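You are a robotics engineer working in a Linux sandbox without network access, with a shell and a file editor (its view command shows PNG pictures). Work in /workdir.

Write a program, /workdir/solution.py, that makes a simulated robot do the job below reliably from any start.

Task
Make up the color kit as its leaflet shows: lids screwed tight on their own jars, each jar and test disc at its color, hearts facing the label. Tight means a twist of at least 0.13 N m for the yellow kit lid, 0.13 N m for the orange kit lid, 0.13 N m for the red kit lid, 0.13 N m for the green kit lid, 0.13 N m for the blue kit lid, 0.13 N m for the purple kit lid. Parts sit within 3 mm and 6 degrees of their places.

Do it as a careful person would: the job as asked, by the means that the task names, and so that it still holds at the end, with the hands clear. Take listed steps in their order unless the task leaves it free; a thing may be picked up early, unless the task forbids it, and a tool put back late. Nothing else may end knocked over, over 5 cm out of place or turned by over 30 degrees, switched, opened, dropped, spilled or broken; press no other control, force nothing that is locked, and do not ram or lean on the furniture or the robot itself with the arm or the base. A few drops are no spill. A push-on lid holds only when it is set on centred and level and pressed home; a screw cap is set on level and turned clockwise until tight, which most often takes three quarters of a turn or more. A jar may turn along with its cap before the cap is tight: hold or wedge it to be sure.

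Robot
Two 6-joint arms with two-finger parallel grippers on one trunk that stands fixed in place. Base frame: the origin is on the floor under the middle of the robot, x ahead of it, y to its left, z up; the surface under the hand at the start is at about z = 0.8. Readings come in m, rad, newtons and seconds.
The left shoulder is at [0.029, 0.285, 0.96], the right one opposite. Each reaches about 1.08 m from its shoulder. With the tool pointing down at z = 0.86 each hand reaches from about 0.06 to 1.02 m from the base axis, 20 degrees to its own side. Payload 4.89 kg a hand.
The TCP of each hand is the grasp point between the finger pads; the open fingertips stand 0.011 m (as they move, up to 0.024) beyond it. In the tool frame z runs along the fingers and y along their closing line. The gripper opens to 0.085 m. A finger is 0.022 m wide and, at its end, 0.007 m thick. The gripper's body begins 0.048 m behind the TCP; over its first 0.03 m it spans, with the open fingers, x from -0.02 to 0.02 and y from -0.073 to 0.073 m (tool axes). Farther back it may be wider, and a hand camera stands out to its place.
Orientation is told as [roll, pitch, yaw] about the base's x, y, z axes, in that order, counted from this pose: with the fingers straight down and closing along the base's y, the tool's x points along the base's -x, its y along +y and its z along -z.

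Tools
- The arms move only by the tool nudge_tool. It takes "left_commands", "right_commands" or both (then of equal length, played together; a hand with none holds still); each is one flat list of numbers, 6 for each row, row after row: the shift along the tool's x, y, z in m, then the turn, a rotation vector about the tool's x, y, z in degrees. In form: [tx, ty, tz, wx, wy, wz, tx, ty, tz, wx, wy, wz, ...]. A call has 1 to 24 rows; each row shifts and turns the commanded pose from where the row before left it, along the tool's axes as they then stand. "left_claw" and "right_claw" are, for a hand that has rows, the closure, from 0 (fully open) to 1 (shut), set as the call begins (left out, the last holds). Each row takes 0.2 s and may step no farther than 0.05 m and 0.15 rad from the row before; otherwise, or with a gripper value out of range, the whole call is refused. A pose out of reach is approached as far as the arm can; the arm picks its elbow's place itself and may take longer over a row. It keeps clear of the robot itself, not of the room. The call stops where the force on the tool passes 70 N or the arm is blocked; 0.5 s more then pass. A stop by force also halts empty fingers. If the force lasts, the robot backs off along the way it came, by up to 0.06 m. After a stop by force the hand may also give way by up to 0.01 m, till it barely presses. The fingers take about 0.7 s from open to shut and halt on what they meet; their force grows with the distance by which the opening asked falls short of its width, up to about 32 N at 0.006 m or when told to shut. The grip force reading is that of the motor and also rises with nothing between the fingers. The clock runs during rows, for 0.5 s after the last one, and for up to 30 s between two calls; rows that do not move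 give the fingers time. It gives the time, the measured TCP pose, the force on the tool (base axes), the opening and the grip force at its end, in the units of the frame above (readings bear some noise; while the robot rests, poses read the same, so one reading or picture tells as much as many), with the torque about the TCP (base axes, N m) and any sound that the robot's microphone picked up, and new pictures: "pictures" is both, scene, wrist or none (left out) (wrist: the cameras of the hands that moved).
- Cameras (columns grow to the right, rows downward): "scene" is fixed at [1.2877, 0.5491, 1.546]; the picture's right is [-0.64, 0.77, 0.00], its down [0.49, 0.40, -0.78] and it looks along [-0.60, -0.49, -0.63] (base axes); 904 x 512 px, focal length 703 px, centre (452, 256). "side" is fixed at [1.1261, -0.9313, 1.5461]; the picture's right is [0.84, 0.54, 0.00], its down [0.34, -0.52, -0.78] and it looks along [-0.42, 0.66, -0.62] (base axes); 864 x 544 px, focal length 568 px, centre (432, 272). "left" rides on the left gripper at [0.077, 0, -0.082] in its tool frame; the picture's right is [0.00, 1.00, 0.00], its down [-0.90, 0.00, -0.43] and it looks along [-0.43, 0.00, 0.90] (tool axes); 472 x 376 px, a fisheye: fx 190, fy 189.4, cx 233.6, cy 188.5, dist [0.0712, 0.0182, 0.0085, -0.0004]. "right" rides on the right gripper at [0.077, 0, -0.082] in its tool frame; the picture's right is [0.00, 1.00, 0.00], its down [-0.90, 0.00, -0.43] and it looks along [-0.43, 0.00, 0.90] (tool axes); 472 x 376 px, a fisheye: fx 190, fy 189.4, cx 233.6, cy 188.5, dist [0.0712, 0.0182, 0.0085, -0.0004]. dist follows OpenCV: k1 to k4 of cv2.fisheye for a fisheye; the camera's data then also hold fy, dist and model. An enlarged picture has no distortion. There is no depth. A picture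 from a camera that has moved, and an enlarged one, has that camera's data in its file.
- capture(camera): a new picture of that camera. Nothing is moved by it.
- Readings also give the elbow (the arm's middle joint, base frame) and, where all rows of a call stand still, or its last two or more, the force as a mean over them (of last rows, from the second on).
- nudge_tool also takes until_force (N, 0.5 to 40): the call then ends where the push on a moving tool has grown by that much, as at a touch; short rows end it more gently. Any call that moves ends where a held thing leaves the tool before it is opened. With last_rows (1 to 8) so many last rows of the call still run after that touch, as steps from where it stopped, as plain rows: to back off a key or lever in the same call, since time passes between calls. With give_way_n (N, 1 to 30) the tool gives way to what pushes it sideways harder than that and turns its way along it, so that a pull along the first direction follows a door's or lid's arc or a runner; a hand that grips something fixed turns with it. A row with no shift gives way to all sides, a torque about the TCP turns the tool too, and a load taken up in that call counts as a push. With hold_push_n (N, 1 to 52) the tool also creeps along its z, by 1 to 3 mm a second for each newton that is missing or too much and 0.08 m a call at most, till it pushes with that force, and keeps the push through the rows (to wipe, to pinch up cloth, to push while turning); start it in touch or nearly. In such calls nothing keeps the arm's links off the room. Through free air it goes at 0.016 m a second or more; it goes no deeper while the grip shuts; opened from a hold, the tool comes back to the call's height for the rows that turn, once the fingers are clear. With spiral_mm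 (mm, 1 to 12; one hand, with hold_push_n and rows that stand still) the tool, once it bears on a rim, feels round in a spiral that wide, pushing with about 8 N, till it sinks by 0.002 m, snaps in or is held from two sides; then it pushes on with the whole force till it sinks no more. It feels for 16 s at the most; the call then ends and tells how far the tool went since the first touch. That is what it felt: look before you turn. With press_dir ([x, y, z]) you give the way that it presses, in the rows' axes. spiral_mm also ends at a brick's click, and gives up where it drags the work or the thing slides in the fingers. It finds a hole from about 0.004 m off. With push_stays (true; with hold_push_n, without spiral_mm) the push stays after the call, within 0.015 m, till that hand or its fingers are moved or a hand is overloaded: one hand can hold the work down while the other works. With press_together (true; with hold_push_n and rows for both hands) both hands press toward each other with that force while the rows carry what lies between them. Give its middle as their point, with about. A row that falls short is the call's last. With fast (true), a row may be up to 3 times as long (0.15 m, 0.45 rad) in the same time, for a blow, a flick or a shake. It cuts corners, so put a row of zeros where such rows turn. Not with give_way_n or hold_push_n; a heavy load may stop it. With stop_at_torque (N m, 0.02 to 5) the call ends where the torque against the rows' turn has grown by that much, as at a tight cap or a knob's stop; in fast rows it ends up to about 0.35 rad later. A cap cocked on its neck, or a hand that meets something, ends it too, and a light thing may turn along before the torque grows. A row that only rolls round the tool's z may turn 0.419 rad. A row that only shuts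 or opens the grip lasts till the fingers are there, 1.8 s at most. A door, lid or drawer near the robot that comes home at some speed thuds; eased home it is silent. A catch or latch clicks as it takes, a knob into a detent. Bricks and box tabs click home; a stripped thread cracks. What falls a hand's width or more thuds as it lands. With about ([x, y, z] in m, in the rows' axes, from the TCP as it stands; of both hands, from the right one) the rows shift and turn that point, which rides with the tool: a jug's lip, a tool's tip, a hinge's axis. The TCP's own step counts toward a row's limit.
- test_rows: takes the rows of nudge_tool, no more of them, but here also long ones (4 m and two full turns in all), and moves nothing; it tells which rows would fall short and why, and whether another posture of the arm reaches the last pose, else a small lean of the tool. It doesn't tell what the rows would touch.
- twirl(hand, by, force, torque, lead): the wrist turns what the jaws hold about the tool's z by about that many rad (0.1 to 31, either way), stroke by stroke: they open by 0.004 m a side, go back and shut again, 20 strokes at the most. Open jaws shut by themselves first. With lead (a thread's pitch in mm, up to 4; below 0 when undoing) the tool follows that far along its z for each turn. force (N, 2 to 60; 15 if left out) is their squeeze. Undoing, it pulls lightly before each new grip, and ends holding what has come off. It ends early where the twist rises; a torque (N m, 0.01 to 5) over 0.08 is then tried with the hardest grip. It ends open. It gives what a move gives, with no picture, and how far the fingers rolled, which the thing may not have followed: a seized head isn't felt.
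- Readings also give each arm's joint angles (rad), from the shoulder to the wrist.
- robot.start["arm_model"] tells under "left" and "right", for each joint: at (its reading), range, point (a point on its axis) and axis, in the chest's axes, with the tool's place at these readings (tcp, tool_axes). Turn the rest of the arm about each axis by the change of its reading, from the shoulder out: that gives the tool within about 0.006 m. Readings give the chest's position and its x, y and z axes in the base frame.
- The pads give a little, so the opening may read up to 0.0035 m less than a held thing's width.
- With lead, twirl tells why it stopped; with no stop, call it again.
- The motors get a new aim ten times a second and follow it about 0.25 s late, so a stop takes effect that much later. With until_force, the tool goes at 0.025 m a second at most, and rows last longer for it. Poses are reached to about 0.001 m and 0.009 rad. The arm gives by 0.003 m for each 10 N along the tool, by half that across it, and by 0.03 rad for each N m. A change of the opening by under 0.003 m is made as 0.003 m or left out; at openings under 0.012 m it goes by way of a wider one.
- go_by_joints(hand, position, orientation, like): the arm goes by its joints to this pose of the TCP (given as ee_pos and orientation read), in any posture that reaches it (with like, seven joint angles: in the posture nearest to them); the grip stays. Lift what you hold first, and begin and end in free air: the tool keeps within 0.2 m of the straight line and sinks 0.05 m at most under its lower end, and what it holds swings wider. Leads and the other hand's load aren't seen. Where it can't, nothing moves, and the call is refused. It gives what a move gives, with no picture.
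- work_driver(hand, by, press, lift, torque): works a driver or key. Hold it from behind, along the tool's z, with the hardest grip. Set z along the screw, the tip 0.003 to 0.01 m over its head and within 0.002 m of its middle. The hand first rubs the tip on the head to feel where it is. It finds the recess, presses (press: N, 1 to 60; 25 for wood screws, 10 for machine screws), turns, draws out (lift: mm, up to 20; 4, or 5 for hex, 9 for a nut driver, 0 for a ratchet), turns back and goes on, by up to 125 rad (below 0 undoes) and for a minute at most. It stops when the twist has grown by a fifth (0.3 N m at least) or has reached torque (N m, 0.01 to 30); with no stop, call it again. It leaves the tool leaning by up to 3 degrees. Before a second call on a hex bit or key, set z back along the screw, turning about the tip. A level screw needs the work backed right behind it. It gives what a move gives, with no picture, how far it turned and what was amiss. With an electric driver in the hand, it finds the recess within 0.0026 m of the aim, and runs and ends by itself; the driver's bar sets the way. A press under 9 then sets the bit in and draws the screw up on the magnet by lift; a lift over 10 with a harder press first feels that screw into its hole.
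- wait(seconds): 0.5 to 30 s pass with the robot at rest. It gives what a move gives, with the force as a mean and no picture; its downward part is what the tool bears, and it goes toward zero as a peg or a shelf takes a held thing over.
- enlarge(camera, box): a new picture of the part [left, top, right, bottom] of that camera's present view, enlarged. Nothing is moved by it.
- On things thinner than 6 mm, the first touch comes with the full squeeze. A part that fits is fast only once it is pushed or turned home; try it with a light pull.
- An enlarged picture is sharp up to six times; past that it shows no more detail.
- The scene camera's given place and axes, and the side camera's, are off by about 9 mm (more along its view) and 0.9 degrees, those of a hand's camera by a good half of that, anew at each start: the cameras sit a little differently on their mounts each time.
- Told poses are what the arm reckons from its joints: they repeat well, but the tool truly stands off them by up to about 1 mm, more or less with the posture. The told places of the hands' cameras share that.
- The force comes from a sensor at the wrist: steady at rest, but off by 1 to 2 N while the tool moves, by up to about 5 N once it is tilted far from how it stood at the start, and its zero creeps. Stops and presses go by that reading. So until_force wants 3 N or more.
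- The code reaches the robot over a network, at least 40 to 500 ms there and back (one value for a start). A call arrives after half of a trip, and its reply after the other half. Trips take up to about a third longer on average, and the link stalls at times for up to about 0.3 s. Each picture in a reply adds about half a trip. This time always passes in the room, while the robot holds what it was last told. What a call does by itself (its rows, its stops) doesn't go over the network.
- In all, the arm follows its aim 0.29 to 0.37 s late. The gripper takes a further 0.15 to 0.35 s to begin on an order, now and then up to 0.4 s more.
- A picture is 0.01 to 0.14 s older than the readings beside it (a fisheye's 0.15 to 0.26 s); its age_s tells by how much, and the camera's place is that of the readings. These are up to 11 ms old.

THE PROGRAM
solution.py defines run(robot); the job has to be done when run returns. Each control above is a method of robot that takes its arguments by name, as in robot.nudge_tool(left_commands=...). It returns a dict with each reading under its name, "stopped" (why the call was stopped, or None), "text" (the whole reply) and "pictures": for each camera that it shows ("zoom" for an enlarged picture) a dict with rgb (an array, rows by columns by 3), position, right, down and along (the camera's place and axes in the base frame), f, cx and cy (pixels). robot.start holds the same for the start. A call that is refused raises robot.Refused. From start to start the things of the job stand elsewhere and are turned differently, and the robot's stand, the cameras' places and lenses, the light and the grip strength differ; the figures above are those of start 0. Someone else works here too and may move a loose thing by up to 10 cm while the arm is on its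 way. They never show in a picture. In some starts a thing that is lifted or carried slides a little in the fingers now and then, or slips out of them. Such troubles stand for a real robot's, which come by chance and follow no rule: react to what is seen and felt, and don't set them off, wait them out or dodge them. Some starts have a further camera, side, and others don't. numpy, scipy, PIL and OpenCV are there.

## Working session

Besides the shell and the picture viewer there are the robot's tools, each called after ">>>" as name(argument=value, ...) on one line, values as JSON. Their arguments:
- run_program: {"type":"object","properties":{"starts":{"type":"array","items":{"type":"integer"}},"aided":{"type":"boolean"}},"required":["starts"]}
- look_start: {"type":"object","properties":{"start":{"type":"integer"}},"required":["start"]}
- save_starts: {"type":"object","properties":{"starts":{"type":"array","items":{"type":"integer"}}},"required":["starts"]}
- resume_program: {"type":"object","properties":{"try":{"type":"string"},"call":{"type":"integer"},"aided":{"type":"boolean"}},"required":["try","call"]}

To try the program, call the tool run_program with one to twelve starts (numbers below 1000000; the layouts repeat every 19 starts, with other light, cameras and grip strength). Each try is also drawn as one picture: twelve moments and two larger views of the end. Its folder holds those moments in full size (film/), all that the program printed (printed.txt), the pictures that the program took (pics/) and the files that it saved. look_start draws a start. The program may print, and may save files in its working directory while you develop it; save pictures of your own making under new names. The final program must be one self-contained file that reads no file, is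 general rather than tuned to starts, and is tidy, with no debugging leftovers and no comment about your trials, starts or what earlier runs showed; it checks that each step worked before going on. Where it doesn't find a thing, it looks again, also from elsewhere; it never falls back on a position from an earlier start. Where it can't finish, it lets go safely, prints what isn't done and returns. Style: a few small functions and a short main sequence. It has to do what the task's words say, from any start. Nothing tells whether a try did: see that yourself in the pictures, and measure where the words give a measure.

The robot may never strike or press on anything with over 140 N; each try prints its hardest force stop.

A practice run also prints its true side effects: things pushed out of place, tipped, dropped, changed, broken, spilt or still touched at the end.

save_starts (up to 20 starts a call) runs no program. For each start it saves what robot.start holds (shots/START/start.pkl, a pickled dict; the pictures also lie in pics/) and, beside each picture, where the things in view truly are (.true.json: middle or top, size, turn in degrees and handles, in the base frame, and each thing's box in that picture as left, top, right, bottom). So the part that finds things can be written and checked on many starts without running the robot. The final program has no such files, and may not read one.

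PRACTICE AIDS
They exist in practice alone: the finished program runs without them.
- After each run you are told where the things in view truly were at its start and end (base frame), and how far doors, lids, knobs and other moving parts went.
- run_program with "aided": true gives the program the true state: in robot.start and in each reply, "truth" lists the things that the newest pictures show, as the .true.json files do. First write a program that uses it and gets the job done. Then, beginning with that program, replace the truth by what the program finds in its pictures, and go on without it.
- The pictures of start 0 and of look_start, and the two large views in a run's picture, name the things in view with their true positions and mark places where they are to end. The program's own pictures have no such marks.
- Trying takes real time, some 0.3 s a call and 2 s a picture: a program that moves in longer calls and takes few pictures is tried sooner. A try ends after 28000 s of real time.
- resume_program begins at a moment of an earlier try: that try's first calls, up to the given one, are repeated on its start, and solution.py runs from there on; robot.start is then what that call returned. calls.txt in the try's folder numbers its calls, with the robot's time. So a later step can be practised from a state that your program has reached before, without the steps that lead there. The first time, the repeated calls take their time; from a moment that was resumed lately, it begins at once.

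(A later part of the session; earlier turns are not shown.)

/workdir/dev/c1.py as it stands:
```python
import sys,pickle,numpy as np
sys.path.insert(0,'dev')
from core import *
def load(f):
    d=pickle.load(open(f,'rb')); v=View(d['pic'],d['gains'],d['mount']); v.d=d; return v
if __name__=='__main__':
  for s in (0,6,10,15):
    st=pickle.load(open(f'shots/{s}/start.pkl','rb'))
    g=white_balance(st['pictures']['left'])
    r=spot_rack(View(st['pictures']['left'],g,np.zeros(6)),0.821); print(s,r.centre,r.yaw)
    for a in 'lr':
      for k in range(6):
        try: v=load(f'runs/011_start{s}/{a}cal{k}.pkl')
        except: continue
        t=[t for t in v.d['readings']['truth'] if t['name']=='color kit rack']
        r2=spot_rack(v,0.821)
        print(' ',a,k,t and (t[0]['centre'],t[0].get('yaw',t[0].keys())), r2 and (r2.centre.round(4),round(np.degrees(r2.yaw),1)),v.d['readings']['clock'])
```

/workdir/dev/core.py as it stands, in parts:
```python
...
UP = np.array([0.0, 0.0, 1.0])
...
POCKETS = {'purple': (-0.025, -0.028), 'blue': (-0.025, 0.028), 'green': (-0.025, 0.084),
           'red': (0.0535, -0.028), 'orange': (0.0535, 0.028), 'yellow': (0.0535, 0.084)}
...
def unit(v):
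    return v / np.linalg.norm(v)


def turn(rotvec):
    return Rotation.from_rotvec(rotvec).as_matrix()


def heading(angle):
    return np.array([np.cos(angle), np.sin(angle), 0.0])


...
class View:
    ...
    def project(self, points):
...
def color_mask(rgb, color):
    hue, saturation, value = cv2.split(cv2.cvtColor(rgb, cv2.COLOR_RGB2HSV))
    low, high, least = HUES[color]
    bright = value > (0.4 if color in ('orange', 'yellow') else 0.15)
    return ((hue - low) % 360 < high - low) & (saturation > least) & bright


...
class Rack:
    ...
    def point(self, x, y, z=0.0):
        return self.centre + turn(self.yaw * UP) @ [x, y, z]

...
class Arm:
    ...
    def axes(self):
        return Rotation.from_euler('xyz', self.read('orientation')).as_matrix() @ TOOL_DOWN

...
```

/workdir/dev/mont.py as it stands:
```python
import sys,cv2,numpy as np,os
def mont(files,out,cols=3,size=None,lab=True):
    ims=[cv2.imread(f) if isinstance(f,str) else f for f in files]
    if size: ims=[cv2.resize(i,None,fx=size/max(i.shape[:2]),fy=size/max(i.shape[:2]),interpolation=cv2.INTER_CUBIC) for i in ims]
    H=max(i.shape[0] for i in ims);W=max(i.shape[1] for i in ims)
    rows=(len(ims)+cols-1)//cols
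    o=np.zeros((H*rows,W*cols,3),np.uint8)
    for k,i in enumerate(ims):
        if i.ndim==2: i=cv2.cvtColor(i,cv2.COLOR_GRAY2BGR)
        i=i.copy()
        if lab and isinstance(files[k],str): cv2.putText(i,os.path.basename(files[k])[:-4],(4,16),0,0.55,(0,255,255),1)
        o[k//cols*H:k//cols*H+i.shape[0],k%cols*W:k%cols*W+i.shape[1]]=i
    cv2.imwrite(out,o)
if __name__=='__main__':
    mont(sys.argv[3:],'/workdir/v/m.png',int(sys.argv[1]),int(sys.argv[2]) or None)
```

View /workdir/v/m.png

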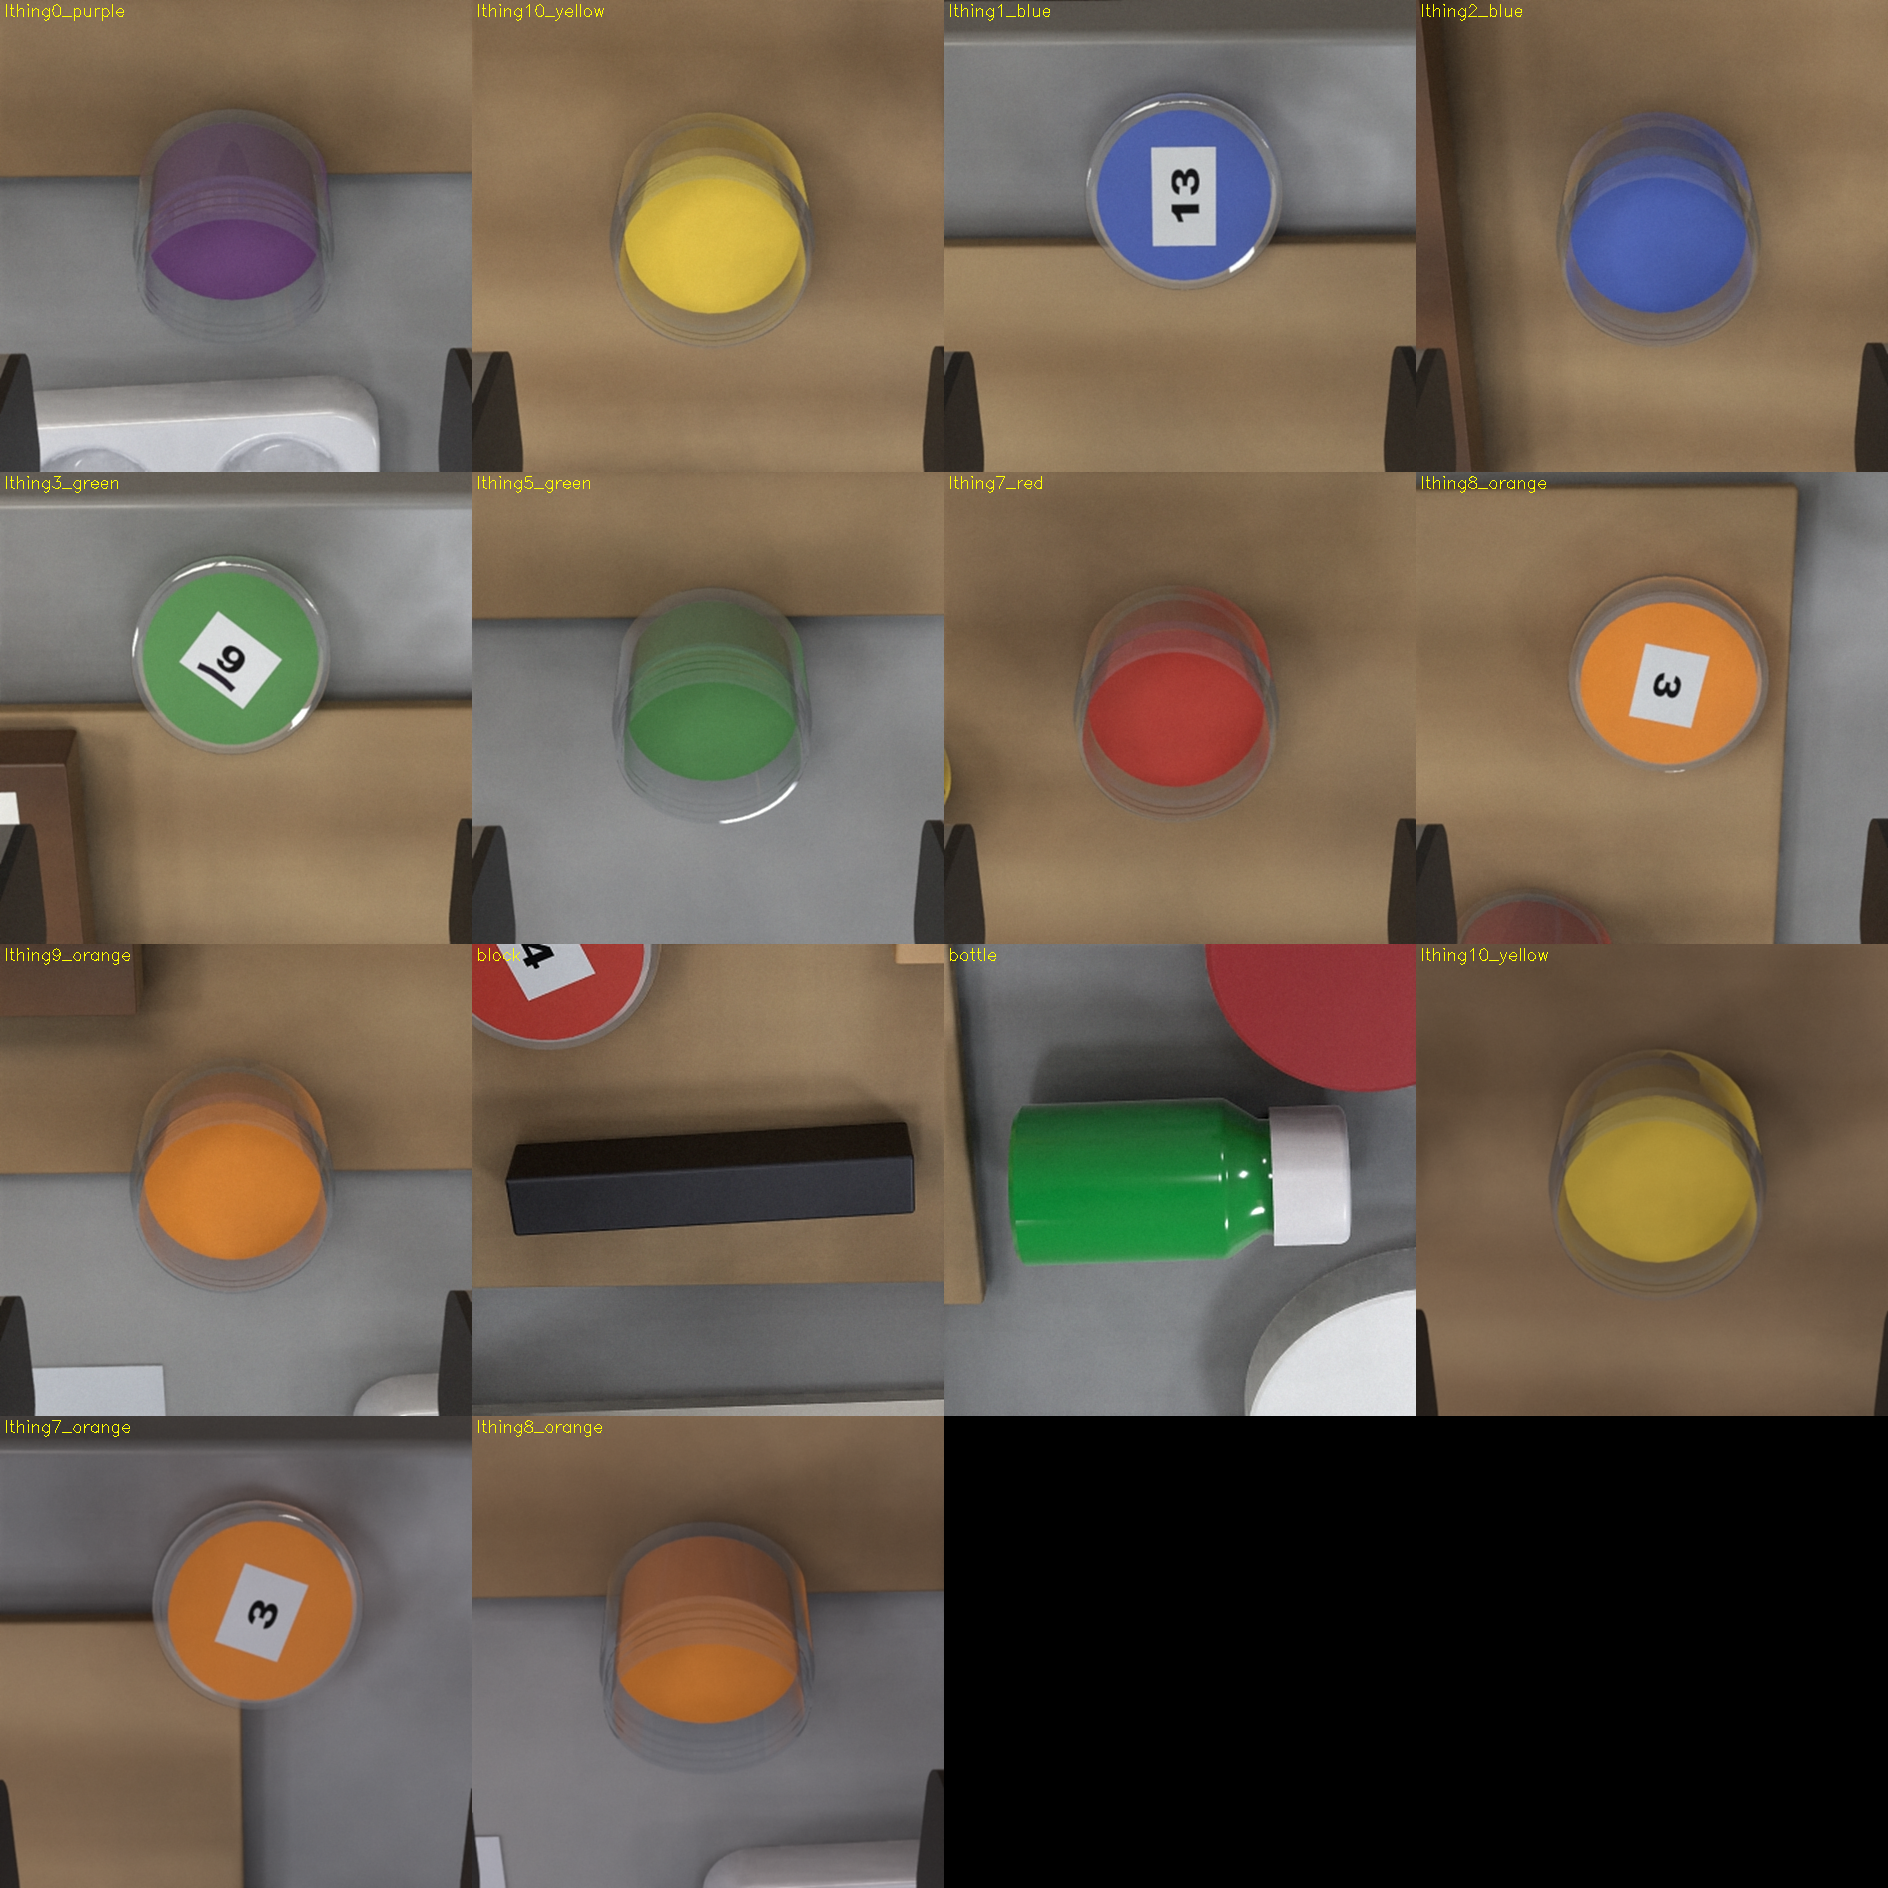

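```bash
cd /workdir; cat > dev/f1.py <<'E'
from c1 import *
import glob,time
from mont import mont
# outline rows: point(3), outward normal(3); frame: x toward the eye, z axis
def arc(radius,z,first,last,out=None,n=None):
    a=np.radians(np.linspace(first,last,n or int(abs(last-first)/7)+1))
    ring=np.c_[np.cos(a),np.sin(a),0*a]
    return np.c_[ring*radius+z*UP,ring]
def line(a,b,out,n=8):
    return np.c_[np.linspace(a,b,n),np.tile(out,(n,1))]
def facing(axis,toward):
    y=unit(np.cross(axis,toward)); return np.c_[np.cross(y,axis),y,axis]
def score_fn(view,color):
    img=np.dstack([view.rgb,color_mask(view.rgb,color).astype(np.float32)])
    img=cv2.GaussianBlur(img,(0,0),0.8)
    def px(p):
        uv=view.project(p).astype(np.float32); return cv2.remap(img,uv[...,0],uv[...,1],cv2.INTER_LINEAR)
    def score(pts,nrm,gap):
        i,o=px(pts-gap*nrm),px(pts+gap*nrm)
        return np.sqrt(np.linalg.norm(i[...,:3]-o[...,:3],axis=-1))*i[...,3]
    return score
def cem(f,spread,seed=0,n=300,iters=36,g0=0.0025,g1=0.0003):
    rng=np.random.default_rng(seed); mean=np.zeros(len(spread)); cov=np.diag(np.square(spread))
    for gap in np.geomspace(g0,g1,iters):
        x=rng.multivariate_normal(mean,cov,n)
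        s=f(x,gap); best=x[np.argsort(-s)[:n//8]]
        d=best-mean
        cov=0.5*cov+0.5*d.T@d/len(d); mean=best.mean(0)
    return mean,f(mean[None],g1)[0]
def draw(v,pts):
    im=np.ascontiguousarray((v.rgb[...,::-1]*255).astype(np.uint8))
    for u in v.project(pts): cv2.circle(im,tuple((u*16).round().astype(int)),16,(255,255,0),-1,cv2.LINE_AA,4)
    return im
def truth(v,name): return [t for t in v.d['readings']['truth'] if t['name']==name][0]
def jars():
    for f in sorted(glob.glob('runs/011_start*/lthing*.pkl')):
        v=load(f); c=f.split('_')[-1][:-4]; t=truth(v,c+' kit jar')
        if np.linalg.norm(np.array(t['centre'][:2])-v.d['readings']['left_ee_pos'][:2])<0.02: yield f,v,c,t
def lids():
    for f in sorted(glob.glob('runs/011_start*/?thing*.pkl')):
        v=load(f); c=f.split('_')[-1][:-4]; t=truth(v,c+' kit jar'); p=v.d['readings'][v.d['side']+'_ee_pos']
        if np.linalg.norm(np.array(t['centre'][:2])-p[:2])>0.02: yield f,v,c,np.array([p[0],p[1],0.811])
if __name__=='__main__':
  ims=[]
  for f,v,c,t in jars():
    if t['tilt']: continue
    sc=score_fn(v,c); c0=np.array(t['centre']); c0[2]=0.82; R=facing(UP,v.origin-c0)
    A=arc(1,0,110,250);B=arc(1,0,-62,62)
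    def pts(x):
        a=A[:,:3]*(0.0155+x[:,3,None,None])+UP*(0.007+x[:,4,None,None]); b=B[:,:3]*(0.0155+x[:,2,None,None])+UP*0.014
        return c0+np.c_[x[:,:2],0*x[:,0]][:,None]+np.concatenate([a,b],1)@R.T
    N=np.r_[A,B][:,3:]@R.T
    x,s=cem(lambda x,g:sc(pts(x),N,g).mean(1),[0.001,0.001,0.0005,0.0005,0.001],g0=0.001)
    print(f[9:],(x*1000).round(2),s.round(3)); ims.append(draw(v,pts(x[None])[0]))
  mont(ims[:8],'v/m.png',4)
  for f,v,c,p in lids():
    sc=score_fn(v,c); A=arc(1,0,0,353)
    def pts(x): return p+UP*0.005+np.c_[x[:,:2],0*x[:,0]][:,None]+(A[:,:3]*(0.016+x[:,2,None,None]))@turn(np.c_[x[:,3:],0*x[:,0]]).transpose(0,2,1)
    x,s=cem(lambda x,g:sc(pts(x),A[:,3:],g).mean(1),[0.003,0.003,0.0005,0.1,0.1])
    print(f[9:],(x[:3]*1000).round(2),np.degrees(x[3:]).round(1),s.round(3))
E
python3 dev/f1.py
```

```text
start0/lthing10_yellow.pkl [ 0.87  0.56  0.86  0.39 -4.85] 0.451
start0/lthing2_blue.pkl [ 0.55  0.34  0.82  0.35 -4.92] 0.367
start0/lthing7_red.pkl [ 0.24  0.38  0.52  0.17 -3.95] 0.381
start0/lthing9_orange.pkl [ 0.59  0.48  0.71  0.44 -4.96] 0.404
start10/lthing0_purple.pkl [-0.15  0.05  0.25  0.12 -2.1 ] 0.288
start10/lthing10_yellow.pkl [ 0.95 -0.18  0.68  0.23 -4.7 ] 0.403
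start10/lthing2_blue.pkl [-0.11 -0.11  0.55  0.24 -2.84] 0.336
start10/lthing4_green.pkl [ 0.13 -0.7   0.72  0.4  -4.81] 0.316
start10/lthing6_red.pkl [ 1.14 -0.23  0.67  0.39 -4.94] 0.36
start6/lthing0_purple.pkl [-0.72  1.45  0.4   0.22 -3.78] 0.291
start6/lthing2_blue.pkl [-0.26  1.61  0.77  0.34 -4.7 ] 0.346
start6/lthing4_green.pkl [-0.81  1.11  0.42  0.51 -4.37] 0.315
start6/lthing6_red.pkl [-0.46  1.03  0.71  0.33 -4.72] 0.367
start6/lthing9_yellow.pkl [ 0.09  1.26  0.82  0.31 -4.8 ] 0.411
start0/lthing1_blue.pkl [-5.22  0.45  0.08] [ -0.1 -10.9] 0.477
start0/lthing3_green.pkl [-6.59 -2.64  0.07] [  0.6 -11.5] 0.438
start0/lthing8_orange.pkl [-2.43  2.21  0.24] [ 0.1 -0. ] 0.47
start10/lthing1_blue.pkl [-1.66 -1.29  0.32] [-0.2  0.2] 0.424
start10/lthing3_green.pkl [-2.49 -2.5   0.31] [0.2 0.1] 0.398
start10/lthing7_orange.pkl [-4.16  3.26  0.01] [-7.4 -6.9] 0.459
start10/rthing0_purple.pkl [-1.65 -2.07  0.31] [0.1 0.3] 0.485
start10/rthing6_red.pkl [-1.7  -1.24  0.34] [0.2 0.3] 0.577
start10/rthing9_yellow.pkl [-1.46  0.32  0.37] [ 0.2 -0. ] 0.541
start6/lthing1_blue.pkl [-3.52  0.25  0.27] [-0.1  0.1] 0.429
start6/lthing3_green.pkl [-3.56 -1.47  0.28] [-0.2 -0. ] 0.407
start6/lthing7_orange.pkl [-3.62  3.57  0.04] [-11.9   0.2] 0.434
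start6/rthing0_purple.pkl [-2.39 -1.44  0.28] [0.3 0. ] 0.502
start6/rthing10_yellow.pkl [-5.93 -0.06  0.09] [ -0.6 -11.2] 0.553
start6/rthing7_red.pkl [-0.68 -1.33  0.32] [-0.1  0. ] 0.546
```

View /workdir/v/m.png

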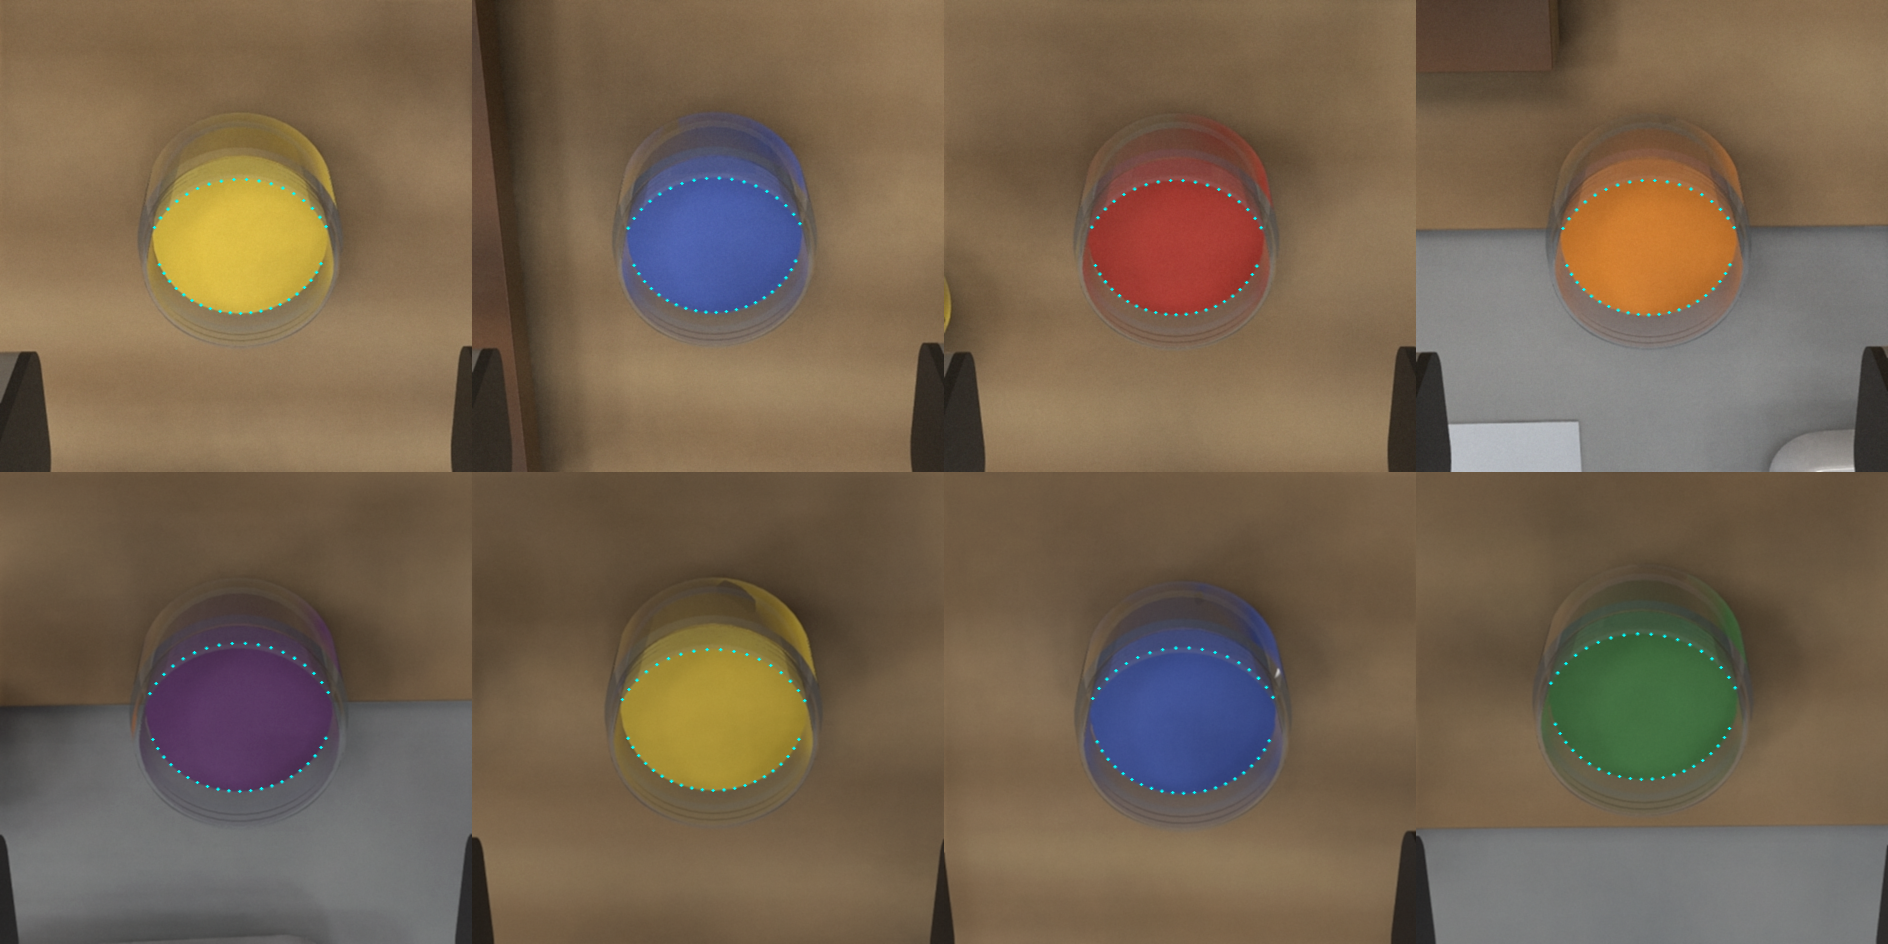

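```bash
cd /workdir; cat > dev/f2.py <<'E'
from f1 import *
def fit(view,outline,color,centre,axes,spread,seed=0,mode=0,n=300,iters=36,ndim=None,g0=0.0025):
    m=color_mask(view.rgb,color) if color!='dark' else view.rgb.max(-1)<0.3
    img=cv2.GaussianBlur(np.dstack([view.rgb,m.astype(np.float32)]),(0,0),0.8)
    def pts(x,gap):
        o=outline(x[:,6:]) if callable(outline) else outline
        R=axes@turn(x[:,3:6])
        return (centre+x[:,:3])[:,None]+(o[...,:3]+gap*o[...,3:])@R.transpose(0,2,1)
    def px(p):
        uv=view.project(p).astype(np.float32); return cv2.remap(img,uv[...,0],uv[...,1],cv2.INTER_LINEAR)
    def f(x,gap):
        i,o=px(pts(x,-gap)),px(pts(x,gap))
        ref=i[...,:3].mean(1,keepdims=True)
        a,b=np.linalg.norm(i[...,:3]-ref,axis=-1),np.linalg.norm(o[...,:3]-ref,axis=-1)
        if mode==0: s=(b-a)/(b+a+0.08)
        elif mode==1: s=np.sign(b-a)*np.sqrt(abs(b-a))
        return (s*i[...,3]).mean(1)
    x,s=cem(f,spread,seed,n,iters,g0)
    return x,s,pts(x[None],0)[0]
JAR=np.r_[arc(0.0158,0.0022,112,248),arc(0.0163,0.014,-60,60)]
if __name__=='__main__':
 for mode in (0,1):
  ims=[]
  for f,v,c,t in jars():
    c0=np.array(t['centre']); R=facing(UP,v.origin-c0); rng=np.random.default_rng(1); out=[]
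    for seed in range(3):
        d=rng.normal(0,0.003,3)*[1,1,0.3]; t0=time.time()
        x,s,p=fit(v,JAR,c,c0+d,R,[0.004,0.004,0.001,0.15,0.15,0.01],seed,mode)
        out.append(f'{((x[:3]+d)*1000).round(1)} {np.degrees(x[3:5]).round(1)} {s:.2f}')
    print('%-28s'%f[9:],t['tilt'],' | '.join(out),round(time.time()-t0,2)); ims.append(draw(v,p))
 mont(ims,'v/m.png',6,300)
E
python3 dev/f2.py
```

```text
start0/lthing0_purple.pkl    19 [ 0.4  0.2 -0. ] [  0.3 -18.1] 0.44 | [ 0.5  0.2 -0.2] [  0.3 -18. ] 0.44 | [ 0.4  0.2 -0.1] [  0.3 -18. ] 0.44 0.08
start0/lthing10_yellow.pkl   0 [ 1.5  0.5 -1.2] [0.  1.2] 0.54 | [ 1.4  0.5 -1.1] [0.1 1.1] 0.54 | [ 1.5  0.5 -1.2] [0.  1.1] 0.54 0.08
start0/lthing2_blue.pkl      0 [ 0.5  0.3 -0.1] [0.2 0. ] 0.46 | [ 0.6  0.3 -0.2] [0.2 0.1] 0.46 | [ 0.5  0.4 -0.2] [0.2 0.1] 0.46 0.07
start0/lthing5_green.pkl     12 [-0.6  0.4  1.7] [ -0.4 -12. ] 0.43 | [-0.3  0.4  1.1] [ -0.3 -11.9] 0.44 | [-0.5  0.4  1.4] [ -0.5 -12. ] 0.43 0.08
start0/lthing7_red.pkl       0 [ 1.5  0.4 -1.8] [-0.2  0.8] 0.53 | [ 1.6  0.4 -1.9] [-0.2  0.8] 0.53 | [ 1.5  0.4 -1.7] [-0.2  0.7] 0.53 0.07
start0/lthing9_orange.pkl    0 [ 1.   0.5 -0.6] [-0.   0.3] 0.45 | [ 0.9  0.5 -0.5] [0.1 0.2] 0.45 | [ 1.   0.5 -0.7] [0.  0.4] 0.45 0.08
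start10/lthing0_purple.pkl   0 [0.7 0.1 0.8] [ 0.  -0.3] 0.38 | [0.8 0.1 0.7] [ 0.  -0.2] 0.38 | [0.8 0.1 0.7] [ 0.  -0.2] 0.38 0.08
start10/lthing10_yellow.pkl  0 [ 1.6 -0.2 -1.3] [-0.   0.3] 0.50 | [ 1.6 -0.2 -1.3] [-0.   0.3] 0.50 | [ 1.6 -0.2 -1.2] [-0.   0.3] 0.50 0.08
start10/lthing2_blue.pkl     0 [ 0.9 -0.2  0. ] [ 0.1 -0. ] 0.41 | [ 0.6 -0.1  0.7] [ 0.1 -0.3] 0.42 | [ 0.6 -0.1  0.7] [ 0.1 -0.3] 0.42 0.07
start10/lthing4_green.pkl    0 [ 0.4 -0.7 -0.4] [-0.3  0.3] 0.42 | [ 0.3 -0.7 -0.2] [-0.3  0.3] 0.42 | [ 0.4 -0.7 -0.4] [-0.3  0.4] 0.42 0.07
start10/lthing6_red.pkl      0 [ 1.5 -0.3 -0.6] [-0.1 -0. ] 0.51 | [ 1.5 -0.3 -0.6] [-0.1 -0. ] 0.51 | [ 1.5 -0.3 -0.6] [-0.1 -0. ] 0.51 0.07
start10/lthing8_orange.pkl   20 [ 2.5  0.  -2.7] [  0.4 -18.9] 0.41 | [ 2.5  0.  -2.6] [  0.4 -18.9] 0.41 | [ 2.5  0.  -2.6] [  0.4 -18.9] 0.41 0.08
start6/lthing0_purple.pkl    0 [-0.8  1.5  0.9] [-0.  -0.1] 0.38 | [-0.7  1.5  0.9] [-0.1 -0.1] 0.38 | [-0.7  1.5  0.9] [-0.1 -0.1] 0.38 0.08
start6/lthing2_blue.pkl      0 [-0.5  1.6  0.4] [ 0.3 -0.1] 0.46 | [-0.5  1.6  0.5] [ 0.4 -0.1] 0.46 | [-0.5  1.6  0.5] [ 0.3 -0.1] 0.46 0.08
start6/lthing4_green.pkl     0 [-0.3  1.1 -0.2] [-0.2  0.5] 0.40 | [-0.3  1.1 -0.2] [-0.2  0.5] 0.39 | [-0.3  1.  -0.2] [-0.1  0.5] 0.39 0.08
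start6/lthing6_red.pkl       0 [-0.2  1.  -0.4] [ 0.1 -0. ] 0.53 | [-0.3  1.  -0.3] [ 0.1 -0.1] 0.53 | [-0.3  1.  -0.3] [ 0.  -0.1] 0.53 0.09
start6/lthing8_orange.pkl    20 [ 1.3  2.1 -2.5] [  1.  -19.2] 0.44 | [ 1.3  2.1 -2.5] [  1.  -19.2] 0.44 | [ 1.4  2.1 -2.6] [  1.  -19.2] 0.44 0.08
start6/lthing9_yellow.pkl    0 [ 0.7  1.2 -1.2] [-0.2  0.5] 0.54 | [ 0.7  1.2 -1.2] [-0.2  0.5] 0.54 | [ 0.7  1.2 -1.2] [-0.2  0.5] 0.54 0.09
start0/lthing0_purple.pkl    19 [ 0.4  0.2 -0.1] [  0.3 -18.1] 0.29 | [-7.   0.5 10.6] [ 1.9 -9.1] 0.18 | [ 0.5  0.2 -0.1] [  0.3 -18.1] 0.29 0.08
start0/lthing10_yellow.pkl   0 [ 1.   0.5 -0.1] [-0.1  0.6] 0.41 | [0.8 0.5 0.1] [-0.   0.5] 0.41 | [ 1.   0.5 -0.2] [-0.1  0.6] 0.41 0.08
start0/lthing2_blue.pkl      0 [0.1 0.4 0.7] [-0.1 -0.3] 0.33 | [-0.   0.3  1. ] [-0.  -0.4] 0.33 | [0.  0.3 0.9] [-0.  -0.4] 0.33 0.08
start0/lthing5_green.pkl     12 [-0.3  0.4  1.2] [ -0.4 -12. ] 0.29 | [-0.3  0.4  1.2] [ -0.2 -12. ] 0.30 | [-0.2  0.4  1. ] [ -0.5 -11.9] 0.29 0.08
start0/lthing7_red.pkl       0 [ 1.   0.4 -0.7] [-0.1  0.4] 0.36 | [ 0.9  0.4 -0.6] [-0.2  0.3] 0.36 | [ 0.9  0.4 -0.6] [-0.2  0.3] 0.36 0.09
start0/lthing9_orange.pkl    0 [ 0.9  0.5 -0.4] [-0.1  0.2] 0.35 | [ 0.8  0.5 -0.4] [-0.1  0.2] 0.35 | [ 0.8  0.5 -0.2] [-0.1  0.1] 0.35 0.08
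start10/lthing0_purple.pkl   0 [0.9 0.  0.6] [-0.  -0.2] 0.27 | [1.  0.  0.5] [ 0.  -0.2] 0.27 | [0.9 0.  0.5] [ 0.1 -0.2] 0.27 0.09
start10/lthing10_yellow.pkl  0 [ 1.4 -0.2 -0.9] [-0.2  0.2] 0.37 | [ 1.2 -0.2 -0.5] [-0.1 -0. ] 0.36 | [ 1.2 -0.2 -0.5] [-0.1 -0. ] 0.36 0.08
start10/lthing2_blue.pkl     0 [ 0.4 -0.1  1.1] [ 0.  -0.4] 0.31 | [ 0.4 -0.1  1.1] [-0.  -0.4] 0.31 | [ 0.5 -0.1  0.9] [ 0.2 -0.3] 0.31 0.08
start10/lthing4_green.pkl    0 [ 0.1 -0.7  0.2] [-0.2  0.1] 0.29 | [-0.  -0.7  0.4] [-0.3 -0.1] 0.29 | [ 0.  -0.7  0.3] [-0.3 -0. ] 0.29 0.08
start10/lthing6_red.pkl      0 [ 1.4 -0.2 -0.3] [-0.1 -0.1] 0.34 | [ 1.4 -0.2 -0.4] [-0.1 -0.1] 0.34 | [ 1.4 -0.2 -0.3] [-0.1 -0.1] 0.34 0.08
start10/lthing8_orange.pkl   20 [ 2.4  0.  -2.5] [  0.3 -18.8] 0.29 | [ 2.3  0.  -2.3] [  0.3 -18.8] 0.30 | [ 2.4  0.1 -2.4] [  0.3 -18.8] 0.29 0.08
start6/lthing0_purple.pkl    0 [-0.6  1.5  0.7] [-0.  -0.1] 0.26 | [-0.6  1.5  0.7] [-0.  -0.1] 0.26 | [-0.7  1.5  0.8] [ 0.  -0.1] 0.26 0.08
start6/lthing2_blue.pkl      0 [-0.9  1.6  1.1] [ 0.1 -0.4] 0.32 | [-0.6  1.6  0.6] [ 0.1 -0.1] 0.32 | [-0.8  1.6  1.1] [ 0.2 -0.3] 0.32 0.08
start6/lthing4_green.pkl     0 [-0.4  1.1  0.1] [-0.3  0.3] 0.28 | [-0.4  1.1  0.1] [-0.3  0.3] 0.28 | [-0.4  1.1  0.1] [-0.2  0.3] 0.28 0.09
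start6/lthing6_red.pkl       0 [-0.2  1.  -0.3] [0.1 0. ] 0.35 | [-0.4  1.  -0. ] [ 0.1 -0. ] 0.35 | [-0.3  1.  -0.1] [ 0.1 -0. ] 0.35 0.08
start6/lthing8_orange.pkl    20 [-1.6 -0.  -5.6] [ 8.3 22.5] 0.10 | [-7.9  3.5  5.8] [-4.9 14.2] 0.10 | [-6.8  3.6  3.8] [-5.8 15.4] 0.09 0.08
start6/lthing9_yellow.pkl    0 [ 0.1  1.2 -0.1] [-0.1  0.2] 0.38 | [ 0.2  1.2 -0.2] [-0.1  0.2] 0.38 | [0.  1.2 0. ] [-0.1  0.1] 0.38 0.08
```

```bash
cd /workdir; cat > dev/f3.py <<'E'
from f1 import *
def fit(view,outline,color,centre,axes,spread,seed=0,n=300,gaps=(0.0025,0.0004,0.0003),power=1,gamma=1,blur=0.8):
    m=color_mask(view.rgb,color) if color!='dark' else view.rgb.max(-1)<0.3
    img=cv2.GaussianBlur(np.dstack([view.rgb**gamma,m.astype(np.float32)]),(0,0),blur)
    def pts(x,gap):
        return (centre+x[:,:3])[:,None]+(outline[:,:3]+gap*outline[:,3:])@(axes@turn(x[:,3:6])).transpose(0,2,1)
    def px(p):
        uv=view.project(p).astype(np.float32); return cv2.remap(img,uv[...,0],uv[...,1],cv2.INTER_LINEAR)
    def f(x,gap,fine):
        i,o=px(pts(x,-gap)),px(pts(x,gap))
        ref=i[...,:3].mean(1,keepdims=True)
        a,b=np.linalg.norm(i[...,:3]-ref,axis=-1),np.linalg.norm(o[...,:3]-ref,axis=-1)
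        if fine: return (np.linalg.norm(i[...,:3]-o[...,:3],axis=-1)**power).mean(1)
        return ((b-a)/(b+a+0.08)*i[...,3]).mean(1)
    rng=np.random.default_rng(seed); mean=np.zeros(6); cov=np.diag(np.square(spread))
    for k,gap in enumerate(np.r_[np.geomspace(gaps[0],gaps[1],28),[gaps[2]]*14]):
        x=rng.multivariate_normal(mean,cov,n)
        best=x[np.argsort(-f(x,gap,k>=28))[:n//8]]; d=best-mean
        cov=0.5*cov+0.5*d.T@d/len(d); mean=best.mean(0)
        if k==27: cov*=9
    return mean,f(mean[None],gaps[1],False)[0],pts(mean[None],0)[0]
if __name__=='__main__':
 J=list(jars())
 for kw,half in [({},60),({},70),({},50),(dict(power=0.5),60),(dict(gamma=2.2),60),(dict(gaps=(0.0025,0.0004,0.00015)),60)]:
  JAR=np.r_[arc(0.0158,0.0022,180-half-8,180+half+8),arc(0.0163,0.014,-half,half)]
  Z=[];T=[]
  for f,v,c,t in J:
    c0=np.array(t['centre']); R=facing(UP,v.origin-c0); rng=np.random.default_rng(1)
    d=rng.normal(0,0.003,3)*[1,1,0.3]
    x,s,p=fit(v,JAR,c,c0+d,R,[0.004,0.004,0.001,0.15,0.15,0.01],0,**kw)
    Z.append((x[2]+d[2])*1000);T.append(np.degrees(x[4])+t['tilt'])
  print(kw,half,'z',np.round(Z,1),np.std(Z).round(2),'\n    tilt',np.round(T,1))
E
python3 dev/f3.py
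```

```text
{} 60 z [-0.5  0.7  0.5  0.7 -0.3  0.6  0.3  0.6  0.4  0.6  0.1  2.1  0.9  1.4
  0.2 -0.5 -0.4  0.7] 0.65 
    tilt [ 1.2  0.1  0.1  0.2  0.3  0.  -0.1 -0.7  0.1 -0.1 -0.2  0.5 -0.1 -0.3
  0.2  0.3  0.9 -0.2]
{} 70 z [ 1.   0.2 -0.3  0.9 -0.8 -0.6 -0.8 -0.7  0.2  0.3 -0.6  2.1 -1.1 -0.6
  0.1 -1.1 -0.4 -0.5] 0.81 
    tilt [ 0.8  0.2  0.4  0.2  0.6  0.6  0.4 -0.   0.2  0.1  0.1  0.4  0.7  0.6
  0.3  0.6  1.   0.4]
{} 50 z [ 1.   1.6  0.8  1.6 -1.   0.7 -0.5  0.1  1.  -0.4  0.3  1.6  0.5  0.9
 -3.5 -0.4  1.3  1.4] 1.22 
    tilt [ 0.8 -0.3  0.   0.   0.6  0.   0.3 -0.3 -0.1  0.3 -0.3  0.6  0.1 -0.
 -3.4  0.3  0.7 -0.5]
{'power': 0.5} 60 z [-0.7  1.3  0.5  0.7 -0.3  0.7 -0.2  0.5  0.4  0.5  0.1 -0.1  0.9  1.4
  0.2 -0.5 -0.7  0.7] 0.6 
    tilt [ 1.3 -0.2  0.1  0.2  0.3 -0.   0.2 -0.6  0.1 -0.  -0.2  1.  -0.1 -0.3
  0.2  0.3  1.  -0.2]
{'gamma': 2.2} 60 z [-0.5  0.7  0.4  0.5 -0.4  0.8  0.1  0.3  1.3  1.3  0.3  2.6  0.9  1.5
 -0.2  0.4  2.   0.5] 0.79 
    tilt [ 1.3 -0.   0.1  0.4  0.4 -0.1  0.1 -0.6 -0.4 -0.3 -0.2  0.3  0.  -0.5
  0.4  0.   0.3 -0.2]
{'gaps': (0.0025, 0.0004, 0.00015)} 60 z [-0.5  0.7  0.1  0.4 -0.6  0.  -0.8 -0.3  0.3 -0.1 -0.1  1.8  0.2  1.2
 -0.8 -0.6 -0.6  0.6] 0.69 
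    tilt [ 1.2  0.   0.3  0.4  0.4  0.3  0.5 -0.2  0.2  0.1 -0.1  0.6  0.2 -0.3
  0.7  0.4  1.  -0.2]
```

```bash
cd /workdir; cat > dev/f4.py <<'E'
from f3 import *
np.set_printoptions(suppress=True)
def disc(r,first=-10):
    a=arc(r,0,first,180-first,n=40); o=a[:,[2,0,1,5,3,4]]; o[:,0]=0.001; return o
BLOCK=np.concatenate([line((s*0.006,-0.033,0.006),(s*0.006,0.033,0.006),(s,0,0),14) for s in(-1,1)]+[line((-0.0045,s*0.035,0.006),(0.0045,s*0.035,0.006),(0,s,0),8) for s in(-1,1)])
def band(r,z,half,out):
    a=arc(r,z,-half,half); a[:,3:]=(0,0,out); return a
BOT=np.concatenate([line((0,s*0.0134,-0.025),(0,s*0.0134,0.006),(0,s,0),14) for s in(-1,1)]+[band(0.0128,-0.0275,55,-1.5),band(0.0116,0.015,50,1.5)])
ims=[]
if __name__=='__main__':
 for s in (6,10):
  for c in POCKETS:
    v=load(f'runs/011_start{s}/disc_{c}.pkl'); t=truth(v,c+' test disc'); c0=np.array(t['centre']); R=facing(UP,heading(np.radians(t['yaw']-90)))
    out=[]
    for seed in range(2):
        d=np.random.default_rng(seed).normal(0,0.003,3)*[1,1,.3]
        x,sc,p=fit(v,disc(0.0158),c,c0+d,R,[0.004,0.004,0.001,0.001,0.04,0.1],seed,power=0.5)
        out.append(f'{((x[:3]+d)*1000).round(1)} {np.degrees(x[3:]).round(1)} {sc:.2f}')
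    print(s,'%-7s'%c,' | '.join(out)); 
    if c in('yellow','purple'): ims.append(draw(v,p))
  v=load(f'runs/011_start{s}/block.pkl'); t=truth(v,'graphite block'); c0=np.array(t['centre']); R=facing(UP,heading(np.radians(t['yaw'])))
  for seed in range(3):
    d=np.random.default_rng(seed).normal(0,0.003,3)*[1,1,.3]
    x,sc,p=fit(v,BLOCK,'dark',c0+d,R,[0.004,0.004,0.001,0.02,0.02,0.1],seed,power=0.5); print('block',f'{((x[:3]+d)*1000).round(1)} {np.degrees(x[3:]).round(1)} {sc:.2f}')
  ims.append(draw(v,p))
  for n in ('bottle','decoy'):
    v=load(f'runs/011_start{s}/{n}.pkl'); t=truth(v,'green kit bottle'); c0=np.array(t['centre'])
    if n=='decoy': c0=np.array(truth(v,'green test disc')['centre'])+[0.103,0.005,0.005]
    for axis in (UP,heading(0.1),-heading(0.1)):
      for seed in range(2):
        d=np.random.default_rng(seed).normal(0,0.003,3)*[1,1,.3]
        x,sc,p=fit(v,BOT,'green',c0+d,facing(axis,v.origin-c0),[0.005,0.005,0.002,0.15,0.15,0.01],seed,power=0.5); print(n,axis.round(),f'{((x[:3]+d)*1000).round(1)} {np.degrees(x[3:]).round(1)} {sc:.2f}')
      if (axis[2]==1 and (s==6 or n=='decoy')) or (s==10 and n=='bottle' and axis[0]>0.5): ims.append(draw(v,p))
 mont(ims,'v/m.png',5,380)
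E
python3 dev/f4.py
```

```text
6 purple  [-0.7  1.1  1.1] [-0.  -3.7  0.1] 0.14 | [-0.7  1.1  1.1] [-0.6 -3.6 -0.2] 0.15
6 blue    [-0.4  0.5  0.7] [ 0.2 -4.  -0.3] 0.23 | [-0.4  0.5  0.7] [-0.2 -3.9 -0.2] 0.22
6 green   [-0.1  1.1  0.7] [ 0.2 -3.5  0. ] 0.18 | [-0.6  1.   2. ] [ 0.1  0.5 -2.3] 0.09
6 red     [-0.2  0.6  0.8] [-0.2 -3.8  0. ] 0.34 | [-0.2  0.6  0.8] [-0.2 -3.8  0. ] 0.34
6 orange  [0.1 0.9 0.6] [ 0.3 -2.9  0.1] 0.25 | [-0.5  0.9  1.6] [ 0.4 -2.7  0.2] 0.23
6 yellow  [0.  0.8 0.1] [-1.3 -3.8 -0. ] 0.32 | [0.1 0.8 0.2] [ 0.  -3.2  0.2] 0.33
block [-0.1  0.7 -1.6] [-0.2  2.6 -0.1] 0.59
block [-0.1  0.7 -1.6] [-0.3  2.6 -0.1] 0.59
block [-0.1  0.7 -1.6] [-0.3  2.6 -0.1] 0.59
bottle [0. 0. 1.] [-0.5  6.2  9.6] [-0.3  4.4  2.2] 0.21
bottle [0. 0. 1.] [-0.5  5.1  5.2] [-0.3 -0.8  3.9] 0.19
bottle [1. 0. 0.] [ 10.  -41.7 -55.3] [ 3.9 32.3  3.8] -0.02
bottle [1. 0. 0.] [ -0.9 -19.4  -6.1] [-6.2  4.5 -2.2] -0.01
bottle [-1. -0. -0.] [-1.5 -5.3 13.4] [  9.4 -37.7  -1.2] 0.00
bottle [-1. -0. -0.] [13.4 20.6  9.4] [42.1 11.3 -1.3] 0.05
decoy [0. 0. 1.] [ 2.2 13.   0.9] [-16.   27.2 -16.3] 0.10
decoy [0. 0. 1.] [ 21.1   9.2 -13. ] [  6.4 -28.9   4. ] 0.08
decoy [1. 0. 0.] [ -2.9   3.3 -16.2] [-2.5 -9.9 -1.1] 0.02
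decoy [1. 0. 0.] [ -3.    3.7 -15.6] [ -1.9 -10.8  -1.4] 0.02
decoy [-1. -0. -0.] [-9.2 15.2 -0.1] [  9.2 -13.4   0.5] 0.01
decoy [-1. -0. -0.] [-15.1   4.3 -12.7] [-1.9 10.4  3.9] 0.01
10 purple  [ 0.6 -0.2  1.1] [ 0.2 -3.7 -0.3] 0.18 | [ 0.5 -0.2  1.3] [ 0.5 -3.9 -0.3] 0.19
10 blue    [ 0.9 -0.9  1.1] [-0.1 -3.8 -0.4] 0.24 | [ 0.9 -0.9  1.1] [-0.1 -3.8 -0.4] 0.24
10 green   [ 0.6 -0.8  1. ] [ 0.2 -3.7 -0.3] 0.19 | [ 0.7 -0.8  0.9] [ 0.4 -3.6 -0.4] 0.19
10 red     [ 1.3 -0.6  0.9] [-0.2 -3.7 -0.4] 0.38 | [ 1.3 -0.6  0.8] [-0.  -3.7 -0.4] 0.38
10 orange  [ 0.2 -0.6  1.5] [-0.3 -1.  -1.4] 0.29 | [ 0.3 -0.7  1.3] [-0.7 -1.  -1.6] 0.29
10 yellow  [ 0.3 -0.5  0.4] [-0.1 -3.6 -0.4] 0.30 | [ 0.5 -0.4  2. ] [-0.1  0.8 -1. ] 0.16
block [ 1.2 -0.1 -1.4] [-0.7  3.2 -0.8] 0.45
block [ 1.2 -0.1 -1.3] [-0.7  3.2 -0.8] 0.45
block [ 1.2 -0.1 -1.3] [-0.7  3.2 -0.8] 0.45
bottle [0. 0. 1.] [ 3.5 -9.9 -4.6] [-2.7 15.8 -2.6] 0.20
bottle [0. 0. 1.] [ 2.9 -2.2  8.4] [-2.5 16.4  0.3] 0.20
bottle [1. 0. 0.] [1.2 4.  6.4] [-3.1 -0.1  3.5] 0.30
bottle [1. 0. 0.] [1.1 3.9 6.1] [-2.9 -0.6 -2.5] 0.32
bottle [-1. -0. -0.] [-11.6   3.7   6.5] [-3.1  1.4 -0.2] 0.24
bottle [-1. -0. -0.] [-11.5   3.7   6.6] [-3.1  1.3 -0.2] 0.24
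decoy [0. 0. 1.] [ 6.5  7.8 -0.9] [-8.6 34.2 -6.9] 0.02
decoy [0. 0. 1.] [ 6.1 69.8 86. ] [-14.7  38.2 -13.7] 0.00
decoy [1. 0. 0.] [ 2.5 11.7  6.9] [ -4.7 -13.3   1.7] 0.01
decoy [1. 0. 0.] [ 2.1 10.4  5.6] [ -3.7 -13.2  -0.1] 0.01
decoy [-1. -0. -0.] [-10.2   8.7   4.9] [ 1.6 18.7  1.3] 0.01
decoy [-1. -0. -0.] [-11.7  10.1   0.4] [-4.4 14.  -1.9] 0.00
```

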